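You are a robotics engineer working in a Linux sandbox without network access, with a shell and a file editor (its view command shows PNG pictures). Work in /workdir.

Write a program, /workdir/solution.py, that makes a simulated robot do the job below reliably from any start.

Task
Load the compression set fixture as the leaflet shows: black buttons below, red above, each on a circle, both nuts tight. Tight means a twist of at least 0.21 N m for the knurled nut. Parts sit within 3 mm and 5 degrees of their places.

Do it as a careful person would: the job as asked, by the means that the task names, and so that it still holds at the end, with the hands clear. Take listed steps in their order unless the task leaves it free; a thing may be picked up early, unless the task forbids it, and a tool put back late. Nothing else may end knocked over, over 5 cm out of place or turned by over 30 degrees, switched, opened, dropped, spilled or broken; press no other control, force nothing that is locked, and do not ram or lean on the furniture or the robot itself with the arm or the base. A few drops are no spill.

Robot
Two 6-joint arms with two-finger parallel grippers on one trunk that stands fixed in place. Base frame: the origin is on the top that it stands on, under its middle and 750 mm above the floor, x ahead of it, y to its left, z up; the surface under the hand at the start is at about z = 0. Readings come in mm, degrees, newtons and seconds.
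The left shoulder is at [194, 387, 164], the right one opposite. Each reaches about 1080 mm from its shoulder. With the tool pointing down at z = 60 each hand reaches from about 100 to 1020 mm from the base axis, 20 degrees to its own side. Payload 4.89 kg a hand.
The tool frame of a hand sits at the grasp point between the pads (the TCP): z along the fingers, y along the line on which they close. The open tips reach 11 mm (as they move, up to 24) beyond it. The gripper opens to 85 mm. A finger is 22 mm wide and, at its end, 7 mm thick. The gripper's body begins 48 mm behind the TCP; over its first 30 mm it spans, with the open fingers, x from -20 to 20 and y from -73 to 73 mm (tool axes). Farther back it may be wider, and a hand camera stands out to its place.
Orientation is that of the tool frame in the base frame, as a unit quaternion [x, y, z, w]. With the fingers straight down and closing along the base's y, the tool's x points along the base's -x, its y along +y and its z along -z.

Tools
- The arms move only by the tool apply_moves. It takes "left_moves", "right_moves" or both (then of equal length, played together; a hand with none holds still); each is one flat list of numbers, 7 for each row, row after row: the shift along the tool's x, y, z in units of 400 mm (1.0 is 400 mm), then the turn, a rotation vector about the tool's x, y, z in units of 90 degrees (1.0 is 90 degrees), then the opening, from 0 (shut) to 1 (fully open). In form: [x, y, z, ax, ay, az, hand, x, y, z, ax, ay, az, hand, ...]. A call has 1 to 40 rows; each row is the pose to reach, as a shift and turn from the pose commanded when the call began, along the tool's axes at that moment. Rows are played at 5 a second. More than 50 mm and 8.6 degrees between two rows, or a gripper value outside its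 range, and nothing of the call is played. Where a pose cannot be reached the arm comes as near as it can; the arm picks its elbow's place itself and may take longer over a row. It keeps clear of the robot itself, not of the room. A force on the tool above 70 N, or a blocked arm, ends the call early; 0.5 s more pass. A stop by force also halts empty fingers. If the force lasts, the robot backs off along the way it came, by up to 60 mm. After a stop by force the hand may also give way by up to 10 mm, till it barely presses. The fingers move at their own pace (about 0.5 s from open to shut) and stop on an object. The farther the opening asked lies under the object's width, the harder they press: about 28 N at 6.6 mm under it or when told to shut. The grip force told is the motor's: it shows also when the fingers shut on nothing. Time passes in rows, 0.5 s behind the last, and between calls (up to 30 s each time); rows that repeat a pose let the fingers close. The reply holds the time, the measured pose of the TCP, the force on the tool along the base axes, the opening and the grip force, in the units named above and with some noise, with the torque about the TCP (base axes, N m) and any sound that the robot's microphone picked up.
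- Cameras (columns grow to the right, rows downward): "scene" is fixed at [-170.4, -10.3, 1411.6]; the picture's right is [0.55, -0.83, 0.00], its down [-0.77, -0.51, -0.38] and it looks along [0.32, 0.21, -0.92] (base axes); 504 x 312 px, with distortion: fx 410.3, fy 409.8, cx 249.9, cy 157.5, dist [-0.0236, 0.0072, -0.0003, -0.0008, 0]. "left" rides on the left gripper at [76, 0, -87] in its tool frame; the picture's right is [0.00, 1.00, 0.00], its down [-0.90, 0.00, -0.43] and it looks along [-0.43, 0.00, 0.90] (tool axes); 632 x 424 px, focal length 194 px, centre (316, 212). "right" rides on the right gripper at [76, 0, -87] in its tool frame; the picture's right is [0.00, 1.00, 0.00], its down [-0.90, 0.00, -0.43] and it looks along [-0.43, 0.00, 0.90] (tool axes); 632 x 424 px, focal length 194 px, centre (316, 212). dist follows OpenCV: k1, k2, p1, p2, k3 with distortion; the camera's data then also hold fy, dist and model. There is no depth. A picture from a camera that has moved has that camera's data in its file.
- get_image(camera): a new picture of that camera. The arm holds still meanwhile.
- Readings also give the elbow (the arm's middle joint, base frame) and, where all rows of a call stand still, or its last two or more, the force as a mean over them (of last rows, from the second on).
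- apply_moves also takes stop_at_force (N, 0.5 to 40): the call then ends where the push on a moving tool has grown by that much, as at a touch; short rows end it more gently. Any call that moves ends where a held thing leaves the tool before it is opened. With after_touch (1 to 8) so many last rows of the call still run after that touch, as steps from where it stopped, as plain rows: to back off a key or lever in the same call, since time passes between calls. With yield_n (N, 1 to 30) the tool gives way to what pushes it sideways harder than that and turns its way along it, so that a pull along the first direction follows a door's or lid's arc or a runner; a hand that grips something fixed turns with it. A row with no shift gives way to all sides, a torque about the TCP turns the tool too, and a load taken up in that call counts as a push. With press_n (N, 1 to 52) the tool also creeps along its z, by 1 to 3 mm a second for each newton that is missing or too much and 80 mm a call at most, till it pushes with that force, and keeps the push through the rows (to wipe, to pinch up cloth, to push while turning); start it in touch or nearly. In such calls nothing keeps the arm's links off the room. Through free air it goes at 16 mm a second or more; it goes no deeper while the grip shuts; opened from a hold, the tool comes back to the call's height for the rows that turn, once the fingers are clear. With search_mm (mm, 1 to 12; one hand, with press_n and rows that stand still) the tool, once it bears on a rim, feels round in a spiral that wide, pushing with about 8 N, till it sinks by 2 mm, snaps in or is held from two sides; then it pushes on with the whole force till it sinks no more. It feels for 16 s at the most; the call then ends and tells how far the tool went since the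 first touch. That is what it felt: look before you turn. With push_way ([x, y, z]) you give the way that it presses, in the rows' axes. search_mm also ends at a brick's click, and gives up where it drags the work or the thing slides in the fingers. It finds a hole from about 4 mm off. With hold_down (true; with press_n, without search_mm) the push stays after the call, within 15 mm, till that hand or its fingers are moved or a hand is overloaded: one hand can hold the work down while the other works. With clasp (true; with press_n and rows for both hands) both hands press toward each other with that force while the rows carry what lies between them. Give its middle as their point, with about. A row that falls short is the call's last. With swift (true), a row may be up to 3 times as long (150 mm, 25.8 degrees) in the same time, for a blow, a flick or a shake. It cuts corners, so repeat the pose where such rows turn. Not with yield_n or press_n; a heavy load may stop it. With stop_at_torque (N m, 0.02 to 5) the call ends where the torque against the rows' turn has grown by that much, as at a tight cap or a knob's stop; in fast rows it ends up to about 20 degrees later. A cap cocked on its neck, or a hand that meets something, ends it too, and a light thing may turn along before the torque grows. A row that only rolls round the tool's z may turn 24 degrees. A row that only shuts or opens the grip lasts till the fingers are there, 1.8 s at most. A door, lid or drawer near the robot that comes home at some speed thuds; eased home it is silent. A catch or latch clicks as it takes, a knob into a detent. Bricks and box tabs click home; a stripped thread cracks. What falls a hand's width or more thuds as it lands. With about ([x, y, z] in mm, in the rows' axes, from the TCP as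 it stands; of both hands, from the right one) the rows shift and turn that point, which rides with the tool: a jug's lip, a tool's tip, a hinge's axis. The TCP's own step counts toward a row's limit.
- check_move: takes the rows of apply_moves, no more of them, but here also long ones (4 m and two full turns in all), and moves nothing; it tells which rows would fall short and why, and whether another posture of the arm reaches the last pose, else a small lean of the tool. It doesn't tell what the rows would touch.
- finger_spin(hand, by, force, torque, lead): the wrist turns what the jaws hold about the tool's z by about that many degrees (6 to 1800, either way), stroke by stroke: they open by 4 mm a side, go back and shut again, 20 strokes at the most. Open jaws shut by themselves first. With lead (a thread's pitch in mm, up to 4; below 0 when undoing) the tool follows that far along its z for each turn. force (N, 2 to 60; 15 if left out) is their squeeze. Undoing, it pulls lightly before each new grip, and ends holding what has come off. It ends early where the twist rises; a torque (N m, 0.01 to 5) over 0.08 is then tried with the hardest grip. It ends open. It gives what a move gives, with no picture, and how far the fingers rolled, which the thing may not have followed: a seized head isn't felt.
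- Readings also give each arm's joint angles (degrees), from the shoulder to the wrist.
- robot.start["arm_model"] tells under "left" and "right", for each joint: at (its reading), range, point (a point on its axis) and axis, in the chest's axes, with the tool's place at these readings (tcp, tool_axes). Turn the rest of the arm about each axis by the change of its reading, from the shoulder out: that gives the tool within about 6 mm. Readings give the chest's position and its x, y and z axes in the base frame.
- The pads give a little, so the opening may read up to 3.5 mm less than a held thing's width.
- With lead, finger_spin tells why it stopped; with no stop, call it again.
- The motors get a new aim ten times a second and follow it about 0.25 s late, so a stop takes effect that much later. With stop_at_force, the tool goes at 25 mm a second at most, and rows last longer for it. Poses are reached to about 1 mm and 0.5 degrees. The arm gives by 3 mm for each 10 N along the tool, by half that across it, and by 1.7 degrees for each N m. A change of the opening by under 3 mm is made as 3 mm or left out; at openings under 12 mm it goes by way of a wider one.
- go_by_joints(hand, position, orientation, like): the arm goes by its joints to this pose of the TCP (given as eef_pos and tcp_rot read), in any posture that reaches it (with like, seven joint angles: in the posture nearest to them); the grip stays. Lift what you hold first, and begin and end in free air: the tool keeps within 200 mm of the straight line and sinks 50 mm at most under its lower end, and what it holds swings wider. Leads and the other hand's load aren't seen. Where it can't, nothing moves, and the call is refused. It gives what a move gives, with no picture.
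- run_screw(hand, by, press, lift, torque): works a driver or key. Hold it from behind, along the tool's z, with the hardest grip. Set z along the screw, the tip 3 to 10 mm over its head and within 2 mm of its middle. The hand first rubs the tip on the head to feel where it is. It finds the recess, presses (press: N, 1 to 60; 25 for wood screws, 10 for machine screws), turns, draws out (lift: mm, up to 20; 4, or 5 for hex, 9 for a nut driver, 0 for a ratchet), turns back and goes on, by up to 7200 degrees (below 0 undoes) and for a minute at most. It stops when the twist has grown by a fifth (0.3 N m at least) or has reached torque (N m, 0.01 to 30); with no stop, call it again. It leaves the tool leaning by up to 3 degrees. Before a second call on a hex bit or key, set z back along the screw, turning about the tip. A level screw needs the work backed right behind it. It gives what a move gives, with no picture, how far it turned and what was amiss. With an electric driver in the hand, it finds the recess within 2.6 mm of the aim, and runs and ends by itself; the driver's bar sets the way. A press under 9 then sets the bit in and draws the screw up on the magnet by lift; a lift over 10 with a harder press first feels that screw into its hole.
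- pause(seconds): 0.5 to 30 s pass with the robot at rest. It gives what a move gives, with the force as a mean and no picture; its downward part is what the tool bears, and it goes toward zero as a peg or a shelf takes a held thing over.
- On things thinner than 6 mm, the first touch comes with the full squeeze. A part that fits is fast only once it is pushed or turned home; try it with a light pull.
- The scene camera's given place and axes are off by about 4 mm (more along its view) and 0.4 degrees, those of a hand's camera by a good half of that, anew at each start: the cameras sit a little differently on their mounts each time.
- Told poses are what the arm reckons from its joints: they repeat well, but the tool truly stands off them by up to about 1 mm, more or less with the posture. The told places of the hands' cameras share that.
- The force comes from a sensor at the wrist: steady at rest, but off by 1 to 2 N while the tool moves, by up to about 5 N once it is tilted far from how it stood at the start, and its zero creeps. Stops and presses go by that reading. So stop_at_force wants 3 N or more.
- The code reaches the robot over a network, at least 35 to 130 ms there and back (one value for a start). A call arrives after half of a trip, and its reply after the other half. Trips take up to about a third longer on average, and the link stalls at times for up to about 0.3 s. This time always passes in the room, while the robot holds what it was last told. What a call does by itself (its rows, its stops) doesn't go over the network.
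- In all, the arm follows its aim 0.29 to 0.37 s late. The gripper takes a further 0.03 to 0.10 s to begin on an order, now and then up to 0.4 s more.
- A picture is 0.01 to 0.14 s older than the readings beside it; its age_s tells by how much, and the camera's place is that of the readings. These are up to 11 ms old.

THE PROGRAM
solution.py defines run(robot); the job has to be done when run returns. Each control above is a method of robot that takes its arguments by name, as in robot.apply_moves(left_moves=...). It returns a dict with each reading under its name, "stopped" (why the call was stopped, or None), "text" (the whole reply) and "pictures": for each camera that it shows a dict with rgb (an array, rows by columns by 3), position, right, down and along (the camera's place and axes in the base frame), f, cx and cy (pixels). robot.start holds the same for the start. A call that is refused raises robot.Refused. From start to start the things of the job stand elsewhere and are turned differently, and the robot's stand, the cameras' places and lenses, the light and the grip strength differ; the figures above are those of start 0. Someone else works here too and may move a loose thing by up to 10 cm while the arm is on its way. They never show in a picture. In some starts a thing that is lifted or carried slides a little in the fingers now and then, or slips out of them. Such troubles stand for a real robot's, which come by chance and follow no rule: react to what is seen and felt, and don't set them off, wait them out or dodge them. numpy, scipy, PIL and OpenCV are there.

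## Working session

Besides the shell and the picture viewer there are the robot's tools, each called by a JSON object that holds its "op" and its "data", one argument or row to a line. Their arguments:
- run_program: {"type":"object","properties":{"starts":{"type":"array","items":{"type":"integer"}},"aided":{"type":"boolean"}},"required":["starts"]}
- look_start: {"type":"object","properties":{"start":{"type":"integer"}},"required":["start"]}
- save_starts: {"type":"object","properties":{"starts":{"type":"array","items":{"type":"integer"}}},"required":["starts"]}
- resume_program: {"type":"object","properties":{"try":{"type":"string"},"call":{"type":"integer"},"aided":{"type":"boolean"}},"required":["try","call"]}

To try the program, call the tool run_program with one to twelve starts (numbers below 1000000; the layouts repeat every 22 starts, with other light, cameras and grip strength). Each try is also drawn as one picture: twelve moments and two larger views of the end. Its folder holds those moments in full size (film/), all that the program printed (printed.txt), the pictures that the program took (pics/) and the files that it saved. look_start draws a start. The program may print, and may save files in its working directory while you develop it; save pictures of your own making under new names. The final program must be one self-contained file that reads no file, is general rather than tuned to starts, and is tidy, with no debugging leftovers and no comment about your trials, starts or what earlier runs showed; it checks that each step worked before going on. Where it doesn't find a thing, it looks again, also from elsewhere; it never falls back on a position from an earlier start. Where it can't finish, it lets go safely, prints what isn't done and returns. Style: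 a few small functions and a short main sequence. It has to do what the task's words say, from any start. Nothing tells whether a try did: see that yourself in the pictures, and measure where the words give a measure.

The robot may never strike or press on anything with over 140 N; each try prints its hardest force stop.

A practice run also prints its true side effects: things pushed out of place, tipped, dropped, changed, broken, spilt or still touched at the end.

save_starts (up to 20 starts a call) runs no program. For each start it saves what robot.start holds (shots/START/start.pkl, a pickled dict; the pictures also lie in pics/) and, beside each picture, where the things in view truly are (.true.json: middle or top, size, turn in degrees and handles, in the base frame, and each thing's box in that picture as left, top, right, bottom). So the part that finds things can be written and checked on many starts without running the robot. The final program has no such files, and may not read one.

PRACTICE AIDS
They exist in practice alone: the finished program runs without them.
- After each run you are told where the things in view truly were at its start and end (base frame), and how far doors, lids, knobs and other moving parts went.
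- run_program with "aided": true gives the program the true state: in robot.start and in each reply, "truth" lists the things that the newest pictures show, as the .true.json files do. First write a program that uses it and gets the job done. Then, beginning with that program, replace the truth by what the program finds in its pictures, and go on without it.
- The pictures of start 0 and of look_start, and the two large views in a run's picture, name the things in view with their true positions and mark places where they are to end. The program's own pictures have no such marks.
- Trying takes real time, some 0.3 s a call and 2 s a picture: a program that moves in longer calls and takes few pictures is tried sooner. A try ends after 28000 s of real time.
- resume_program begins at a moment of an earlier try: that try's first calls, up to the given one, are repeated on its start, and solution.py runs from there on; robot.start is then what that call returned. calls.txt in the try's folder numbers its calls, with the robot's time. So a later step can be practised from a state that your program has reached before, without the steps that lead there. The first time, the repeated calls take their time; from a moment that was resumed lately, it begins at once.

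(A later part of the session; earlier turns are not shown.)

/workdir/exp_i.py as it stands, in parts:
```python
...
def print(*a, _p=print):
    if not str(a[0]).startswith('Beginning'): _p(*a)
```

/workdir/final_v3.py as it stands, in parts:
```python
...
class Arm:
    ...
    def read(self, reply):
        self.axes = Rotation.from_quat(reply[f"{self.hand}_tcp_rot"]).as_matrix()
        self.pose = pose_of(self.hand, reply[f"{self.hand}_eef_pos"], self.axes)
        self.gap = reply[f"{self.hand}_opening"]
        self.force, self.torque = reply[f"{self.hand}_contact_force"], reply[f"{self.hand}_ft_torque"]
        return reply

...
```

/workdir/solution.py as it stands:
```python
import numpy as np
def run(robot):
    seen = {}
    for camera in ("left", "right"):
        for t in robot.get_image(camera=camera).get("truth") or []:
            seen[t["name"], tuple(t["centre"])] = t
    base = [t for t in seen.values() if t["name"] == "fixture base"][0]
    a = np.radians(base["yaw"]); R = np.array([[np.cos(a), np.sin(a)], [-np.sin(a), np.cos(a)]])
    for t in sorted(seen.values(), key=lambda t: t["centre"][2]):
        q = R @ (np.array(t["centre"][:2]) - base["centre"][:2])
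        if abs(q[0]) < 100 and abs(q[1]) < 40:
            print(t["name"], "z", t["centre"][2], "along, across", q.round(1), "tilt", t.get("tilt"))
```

{"op": "resume_program", "data": {
  "try": "057_start249",
  "call": 711,
  "aided": true
}}

```text
start 249: the program ran to its end; ended at 1281 s after 2 calls; force stops 0; side effects: none; picture: runs/058_start249/film.png
truly, at the start (base frame, mm): fixture base middle [306.0, 402.0, 34.0], turned 25.0 degrees; set button middle [579.0, 130.0, 6.0], turned 159.0 degrees; set button middle [199.0, 105.0, 6.0], turned -176.0 degrees; set button middle [341.0, 135.0, 6.0], turned -167.0 degrees; spacer ring middle [575.0, 56.0, 5.0], turned -102.0 degrees; spacer ring middle [356.0, 205.0, 5.0], turned -133.0 degrees; platen middle [254.0, 638.0, 18.0], turned -96.0 degrees; set button middle [396.0, 55.0, 6.0], turned -82.0 degrees; set button middle [148.0, 361.0, 6.0], turned -95.0 degrees; set button middle [291.0, 30.0, 6.0], turned -89.0 degrees; spacer ring middle [448.0, 51.0, 5.0], turned -61.0 degrees; spacer ring middle [200.0, 50.0, 5.0], turned -31.0 degrees; platen middle [350.0, 628.0, 18.0], turned -96.0 degrees; knurled nut middle [421.0, 528.0, 9.0], turned 11.0 degrees; knurled nut middle [266.0, 241.0, 9.0], turned -23.0 degrees; rubber charge middle [380.0, -52.0, 6.0], turned -94.0 degrees
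truly, at the end (base frame, mm): fixture base middle [306.0, 402.0, 34.0], turned 25.0 degrees; set button middle [271.0, 385.0, 23.0], turned 139.0 degrees; set button middle [344.0, 418.0, 23.0], turned 119.0 degrees; set button middle [307.0, 401.0, 23.0], turned -172.0 degrees; spacer ring middle [237.0, 370.0, 22.0], turned 13.0 degrees; spacer ring middle [375.0, 434.0, 22.0], turned -138.0 degrees; platen middle [307.0, 402.0, 33.0], turned -155.0 degrees; set button middle [344.0, 418.0, 43.0], turned -42.0 degrees; set button middle [269.0, 383.0, 43.0], turned 155.0 degrees; set button middle [307.0, 401.0, 43.0], turned -78.0 degrees; spacer ring middle [375.0, 433.0, 42.0], turned -51.0 degrees; spacer ring middle [238.0, 370.0, 42.0], turned -40.0 degrees; platen middle [306.0, 401.0, 53.0], turned -155.0 degrees; knurled nut middle [375.0, 434.0, 67.0], turned -118.0 degrees; knurled nut middle [237.0, 369.0, 66.0], turned -19.0 degrees; leaflet middle [596.0, 401.0, 133.0], turned -90.0 degrees
spacer ring z 22.0 along, across [-76.1   0.2] tilt 0
spacer ring z 22.0 along, across [76.1 -0.2] tilt 0
set button z 23.0 along, across [-38.9  -0.6] tilt 0
set button z 23.0 along, across [41.2 -1.6] tilt 0
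set button z 23.0 along, across [ 0.5 -1.3] tilt 0
platen z 33.0 along, across [ 0.9 -0.4] tilt 0
fixture base z 34.0 along, across [0. 0.] tilt 0
spacer ring z 42.0 along, across [75.6 -1.1] tilt 0
spacer ring z 42.0 along, across [-75.2  -0.3] tilt 0
set button z 43.0 along, across [41.2 -1.6] tilt 0
set button z 43.0 along, across [-41.6  -1.6] tilt 0
set button z 43.0 along, across [ 0.5 -1.3] tilt 0
platen z 53.0 along, across [-0.4 -0.9] tilt 0
knurled nut z 66.0 along, across [-76.5  -0.7] tilt 0
knurled nut z 67.0 along, across [76.1 -0.2] tilt 0
```

{"op": "resume_program", "data": {
  "try": "057_start260",
  "call": 689,
  "aided": true
}}

```text
start 260: the program ran to its end; ended at 1175 s after 2 calls; force stops 0; side effects: none; picture: runs/059_start260/film.png
truly, at the start (base frame, mm): fixture base middle [290.0, 345.0, 34.0], turned -90.0 degrees; set button middle [321.0, 183.0, 6.0], turned 178.0 degrees; set button middle [523.0, 57.0, 6.0], turned 89.0 degrees; set button middle [283.0, 128.0, 6.0], turned -8.0 degrees; spacer ring middle [216.0, 440.0, 5.0], turned -105.0 degrees; spacer ring middle [104.0, 187.0, 5.0], turned 69.0 degrees; platen middle [273.0, 567.0, 18.0], turned -93.0 degrees; set button middle [385.0, 91.0, 6.0], turned -90.0 degrees; set button middle [175.0, 84.0, 6.0], turned -130.0 degrees; set button middle [441.0, 6.0, 6.0], turned -45.0 degrees; spacer ring middle [179.0, 391.0, 5.0], turned 116.0 degrees; spacer ring middle [375.0, 143.0, 5.0], turned -78.0 degrees; platen middle [368.0, 562.0, 18.0], turned -93.0 degrees; knurled nut middle [172.0, 310.0, 9.0], turned -75.0 degrees; knurled nut middle [215.0, 167.0, 9.0], turned -19.0 degrees; inner tube middle [310.0, -29.0, 12.0], turned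 -90.0 degrees
truly, at the end (base frame, mm): fixture base middle [289.0, 345.0, 34.0], turned -90.0 degrees; set button middle [289.0, 345.0, 23.0], turned 118.0 degrees; set button middle [289.0, 305.0, 23.0], turned 178.0 degrees; set button middle [291.0, 384.0, 23.0], turned -69.0 degrees; spacer ring middle [288.0, 269.0, 42.0], turned -105.0 degrees; spacer ring middle [290.0, 421.0, 22.0], turned 144.0 degrees; platen middle [289.0, 345.0, 53.0], turned 89.0 degrees; set button middle [290.0, 306.0, 43.0], turned -62.0 degrees; set button middle [289.0, 386.0, 43.0], turned -116.0 degrees; set button middle [289.0, 345.0, 43.0], turned -16.0 degrees; spacer ring middle [289.0, 420.0, 42.0], turned 40.0 degrees; spacer ring middle [289.0, 269.0, 22.0], turned -79.0 degrees; platen middle [289.0, 345.0, 33.0], turned -91.0 degrees; knurled nut middle [290.0, 421.0, 66.0], turned 177.0 degrees; knurled nut middle [289.0, 269.0, 67.0], turned -81.0 degrees; leaflet middle [573.0, 451.0, 133.0], turned -84.0 degrees
spacer ring z 22.0 along, across [-76.   1.] tilt 0
spacer ring z 22.0 along, across [76. -0.] tilt 0
set button z 23.0 along, across [0. 0.] tilt 0
set button z 23.0 along, across [40. -0.] tilt 0
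set button z 23.0 along, across [-39.   2.] tilt 0
platen z 33.0 along, across [0. 0.] tilt 0
fixture base z 34.0 along, across [0. 0.] tilt 0
spacer ring z 42.0 along, across [76. -1.] tilt 0
spacer ring z 42.0 along, across [-75.   0.] tilt 0
set button z 43.0 along, across [39.  1.] tilt 0
set button z 43.0 along, across [-41.   0.] tilt 0
set button z 43.0 along, across [0. 0.] tilt 0
platen z 53.0 along, across [0. 0.] tilt 0
knurled nut z 66.0 along, across [-76.   1.] tilt 0
knurled nut z 67.0 along, across [76. -0.] tilt 0
```

{"op": "resume_program", "data": {
  "try": "057_start252",
  "call": 641,
  "aided": true
}}

```text
start 252: the program ran to its end; ended at 1128 s after 2 calls; force stops 0; side effects: none; picture: runs/060_start252/film.png
truly, at the start (base frame, mm): fixture base middle [290.0, 245.0, 34.0], turned -90.0 degrees; set button middle [408.0, 182.0, 6.0], turned 164.0 degrees; set button middle [183.0, 179.0, 6.0], turned 85.0 degrees; set button middle [511.0, -15.0, 6.0], turned -148.0 degrees; spacer ring middle [198.0, 294.0, 5.0], turned -125.0 degrees; spacer ring middle [185.0, 230.0, 5.0], turned 62.0 degrees; platen middle [319.0, 480.0, 18.0], turned -57.0 degrees; set button middle [207.0, 396.0, 6.0], turned 75.0 degrees; set button middle [259.0, -13.0, 6.0], turned -54.0 degrees; set button middle [168.0, 110.0, 6.0], turned -49.0 degrees; spacer ring middle [453.0, 243.0, 5.0], turned -148.0 degrees; spacer ring middle [314.0, 46.0, 5.0], turned 165.0 degrees; platen middle [400.0, 532.0, 18.0], turned -57.0 degrees; knurled nut middle [393.0, 31.0, 9.0], turned -77.0 degrees; knurled nut middle [86.0, 88.0, 9.0], turned -163.0 degrees; inner tube middle [310.0, -129.0, 12.0], turned -90.0 degrees
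truly, at the end (base frame, mm): fixture base middle [289.0, 244.0, 34.0], turned -90.0 degrees; set button middle [288.0, 204.0, 23.0], turned 89.0 degrees; set button middle [289.0, 285.0, 23.0], turned -123.0 degrees; set button middle [289.0, 244.0, 23.0], turned -147.0 degrees; spacer ring middle [288.0, 319.0, 42.0], turned -139.0 degrees; spacer ring middle [289.0, 168.0, 42.0], turned 77.0 degrees; platen middle [289.0, 244.0, 53.0], turned 90.0 degrees; set button middle [289.0, 284.0, 43.0], turned 12.0 degrees; set button middle [289.0, 244.0, 43.0], turned -38.0 degrees; set button middle [290.0, 205.0, 43.0], turned -49.0 degrees; spacer ring middle [289.0, 168.0, 22.0], turned -163.0 degrees; spacer ring middle [289.0, 320.0, 22.0], turned -119.0 degrees; platen middle [289.0, 244.0, 33.0], turned 90.0 degrees; knurled nut middle [290.0, 168.0, 66.0], turned 140.0 degrees; knurled nut middle [289.0, 320.0, 66.0], turned -44.0 degrees; leaflet middle [601.0, 272.0, 133.0], turned -89.0 degrees
spacer ring z 22.0 along, across [76. -0.] tilt 0
spacer ring z 22.0 along, across [-76.   0.] tilt 0
set button z 23.0 along, across [40. -1.] tilt 0
set button z 23.0 along, across [-41.   0.] tilt 0
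set button z 23.0 along, across [0. 0.] tilt 0
platen z 33.0 along, across [0. 0.] tilt 0
fixture base z 34.0 along, across [0. 0.] tilt 0
spacer ring z 42.0 along, across [-75.  -1.] tilt 0
spacer ring z 42.0 along, across [76. -0.] tilt 0
set button z 43.0 along, across [-40.   0.] tilt 0
set button z 43.0 along, across [0. 0.] tilt 0
set button z 43.0 along, across [39.  1.] tilt 0
platen z 53.0 along, across [0. 0.] tilt 0
knurled nut z 66.0 along, across [76.  1.] tilt 0
knurled nut z 66.0 along, across [-76.   0.] tilt 0
```

{"op": "resume_program", "data": {
  "try": "055_start253",
  "call": 643,
  "aided": true
}}

```text
start 253: the program ran to its end; ended at 1206 s after 2 calls; force stops 0; side effects: none; picture: runs/061_start253/film.png
truly, at the start (base frame, mm): fixture base middle [250.0, 276.0, 34.0], turned -169.0 degrees; set button middle [235.0, 381.0, 6.0], turned -152.0 degrees; set button middle [368.0, 179.0, 6.0], turned -117.0 degrees; set button middle [256.0, 63.0, 6.0], turned -77.0 degrees; spacer ring middle [392.0, 405.0, 5.0], turned 49.0 degrees; spacer ring middle [394.0, 265.0, 5.0], turned -70.0 degrees; platen middle [253.0, 604.0, 18.0], turned -76.0 degrees; set button middle [476.0, 72.0, 6.0], turned -49.0 degrees; set button middle [405.0, 100.0, 6.0], turned 14.0 degrees; set button middle [311.0, 141.0, 6.0], turned 114.0 degrees; spacer ring middle [627.0, 207.0, 5.0], turned -30.0 degrees; spacer ring middle [303.0, 365.0, 5.0], turned -70.0 degrees; platen middle [346.0, 628.0, 18.0], turned -76.0 degrees; knurled nut middle [273.0, 439.0, 9.0], turned -128.0 degrees; knurled nut middle [460.0, 228.0, 9.0], turned -108.0 degrees; rubber charge middle [380.0, -52.0, 6.0], turned -94.0 degrees
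truly, at the end (base frame, mm): fixture base middle [250.0, 275.0, 34.0], turned -169.0 degrees; set button middle [211.0, 268.0, 23.0], turned 85.0 degrees; set button middle [250.0, 275.0, 23.0], turned -151.0 degrees; set button middle [290.0, 283.0, 23.0], turned 9.0 degrees; spacer ring middle [325.0, 290.0, 22.0], turned 45.0 degrees; spacer ring middle [175.0, 261.0, 22.0], turned -164.0 degrees; platen middle [250.0, 275.0, 53.0], turned 11.0 degrees; set button middle [290.0, 283.0, 43.0], turned -24.0 degrees; set button middle [250.0, 275.0, 43.0], turned -140.0 degrees; set button middle [210.0, 267.0, 43.0], turned 94.0 degrees; spacer ring middle [175.0, 261.0, 42.0], turned -4.0 degrees; spacer ring middle [324.0, 290.0, 42.0], turned -59.0 degrees; platen middle [250.0, 275.0, 33.0], turned 11.0 degrees; knurled nut middle [175.0, 261.0, 66.0], turned 70.0 degrees; knurled nut middle [325.0, 290.0, 66.0], turned -110.0 degrees; leaflet middle [600.0, 452.0, 133.0], turned -90.0 degrees
spacer ring z 22.0 along, across [-76.5  -0.4] tilt 0
spacer ring z 22.0 along, across [76.3 -0.6] tilt 0
set button z 23.0 along, across [39.6 -0.6] tilt 0
set button z 23.0 along, across [0. 0.] tilt 0
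set button z 23.0 along, across [-40.8  -0.2] tilt 0
platen z 33.0 along, across [0. 0.] tilt 0
fixture base z 34.0 along, across [0. 0.] tilt 0
spacer ring z 42.0 along, across [76.3 -0.6] tilt 0
spacer ring z 42.0 along, across [-75.5  -0.6] tilt 0
set button z 43.0 along, across [-40.8  -0.2] tilt 0
set button z 43.0 along, across [0. 0.] tilt 0
set button z 43.0 along, across [40.8  0.2] tilt 0
platen z 53.0 along, across [0. 0.] tilt 0
knurled nut z 66.0 along, across [76.3 -0.6] tilt 0
knurled nut z 66.0 along, across [-76.5  -0.4] tilt 0
```

{"op": "resume_program", "data": {
  "try": "056_start250",
  "call": 727,
  "aided": true
}}

```text
start 250: the program ran to its end; ended at 1188 s after 2 calls; force stops 0; side effects: none; picture: runs/062_start250/film.png
truly, at the start (base frame, mm): fixture base middle [138.0, 194.0, 34.0], turned 13.0 degrees; set button middle [448.0, 186.0, 6.0], turned -99.0 degrees; set button middle [235.0, 65.0, 6.0], turned -131.0 degrees; set button middle [114.0, 88.0, 6.0], turned 92.0 degrees; spacer ring middle [425.0, 261.0, 5.0], turned 73.0 degrees; spacer ring middle [147.0, 31.0, 5.0], turned 85.0 degrees; platen middle [205.0, 420.0, 18.0], turned -82.0 degrees; set button middle [311.0, 61.0, 6.0], turned 136.0 degrees; set button middle [583.0, 12.0, 6.0], turned 131.0 degrees; set button middle [224.0, -41.0, 6.0], turned -80.0 degrees; spacer ring middle [451.0, 9.0, 5.0], turned 121.0 degrees; spacer ring middle [352.0, 240.0, 5.0], turned 76.0 degrees; platen middle [300.0, 433.0, 18.0], turned -82.0 degrees; knurled nut middle [409.0, 419.0, 9.0], turned 30.0 degrees; knurled nut middle [348.0, 143.0, 9.0], turned 75.0 degrees; plate rest middle [253.0, 426.0, 7.0], turned -82.0 degrees
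truly, at the end (base frame, mm): fixture base middle [138.0, 193.0, 34.0], turned 13.0 degrees; set button middle [139.0, 193.0, 23.0], turned -101.0 degrees; set button middle [178.0, 202.0, 23.0], turned -43.0 degrees; set button middle [99.0, 183.0, 23.0], turned -45.0 degrees; spacer ring middle [213.0, 209.0, 22.0], turned 86.0 degrees; spacer ring middle [65.0, 176.0, 42.0], turned 69.0 degrees; platen middle [138.0, 192.0, 54.0], turned 13.0 degrees; set button middle [176.0, 200.0, 43.0], turned 73.0 degrees; set button middle [99.0, 183.0, 43.0], turned 35.0 degrees; set button middle [138.0, 192.0, 43.0], turned -97.0 degrees; spacer ring middle [212.0, 209.0, 42.0], turned 149.0 degrees; spacer ring middle [65.0, 176.0, 22.0], turned -135.0 degrees; platen middle [138.0, 192.0, 33.0], turned -167.0 degrees; knurled nut middle [64.0, 176.0, 66.0], turned -116.0 degrees; knurled nut middle [212.0, 209.0, 67.0], turned 39.0 degrees; plate rest middle [264.0, 428.0, 7.0], turned -82.0 degrees
spacer ring z 22.0 along, across [76.7 -1.3] tilt 0
spacer ring z 22.0 along, across [-75.   -0.1] tilt 180
set button z 23.0 along, across [ 1.  -0.2] tilt 0
set button z 23.0 along, across [41.  -0.2] tilt 0
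set button z 23.0 along, across [-40.2  -1. ] tilt 0
platen z 33.0 along, across [-0.2 -1. ] tilt 0
fixture base z 34.0 along, across [0. 0.] tilt 0
spacer ring z 42.0 along, across [-75.   -0.1] tilt 0
spacer ring z 42.0 along, across [75.7 -1.1] tilt 0
set button z 43.0 along, across [38.6 -1.7] tilt 0
set button z 43.0 along, across [-40.2  -1. ] tilt 0
set button z 43.0 along, across [-0.2 -1. ] tilt 0
platen z 54.0 along, across [-0.2 -1. ] tilt 0
knurled nut z 66.0 along, across [-75.9   0.1] tilt 0
knurled nut z 67.0 along, across [75.7 -1.1] tilt 0
```

```bash
cd /workdir && cp final_v3.py solution.py
for d in runs/05[567]_start*; do cmp -s $d/solution.py solution.py && echo -n "same " || echo -n "DIFF($d) "; done; echo
python3 -c "import solution; print('imports, run:', callable(solution.run))"
grep -nE "open\(|pickle|truth|aided|TODO|debug|start [0-9]|trial|imwrite|np\.load" solution.py; awk 'length>120{print "long: "FNR}' solution.py; grep -n "print(" solution.py; grep -nE "^(import|from) " solution.py; wc -l solution.py
python3 - <<'E'
import ast,re
s=open('/workdir/solution.py').read(); t=ast.parse(s)
names=[n.name for n in ast.walk(t) if isinstance(n,(ast.FunctionDef,ast.ClassDef))]+[x.id for n in t.body if isinstance(n,ast.Assign) for x in ast.walk(n.targets[0]) if isinstance(x,ast.Name)]+[a.asname or a.name for n in t.body if isinstance(n,(ast.Import,ast.ImportFrom)) for a in n.names]
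print('unused:',[n for n in names if len(re.findall(r'\b%s\b'%n,s))<2 and n not in('run','__init__')])
E
echo "lost-part events: $(cat runs/05[567]_start*/printed.txt | grep -c 'did not stay') in $(grep -l 'did not stay' runs/05[567]_start*/printed.txt | wc -l) tries; fallen over in $(grep -l 'fallen over' runs/05[567]_start*/printed.txt | wc -l) tries"
```

```text
same same same same same same same same same same same same same same same same same same same same same same 
imports, run: True
1348:            print(f"Beginning a step anew, as {trouble}.")
1514:        print(f"The fixture is loaded, and its nuts bore {twists[0]:.2f} and {twists[1]:.2f} N m.")
1516:        print(f"Not finished: {trouble}. Parts not loaded: {', '.join(step[0] for step in place.missing()) or 'none'}.")
5:from collections import Counter
6:from contextlib import suppress
7:from copy import copy
8:from dataclasses import dataclass, replace
9:from functools import cache, partial
10:from itertools import chain, combinations, islice, product
12:import cv2
13:import numpy as np
14:from scipy import ndimage
15:from scipy.spatial.transform import Rotation
1518 solution.py
unused: []
lost-part events: 23 in 14 tries; fallen over in 3 tries
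```

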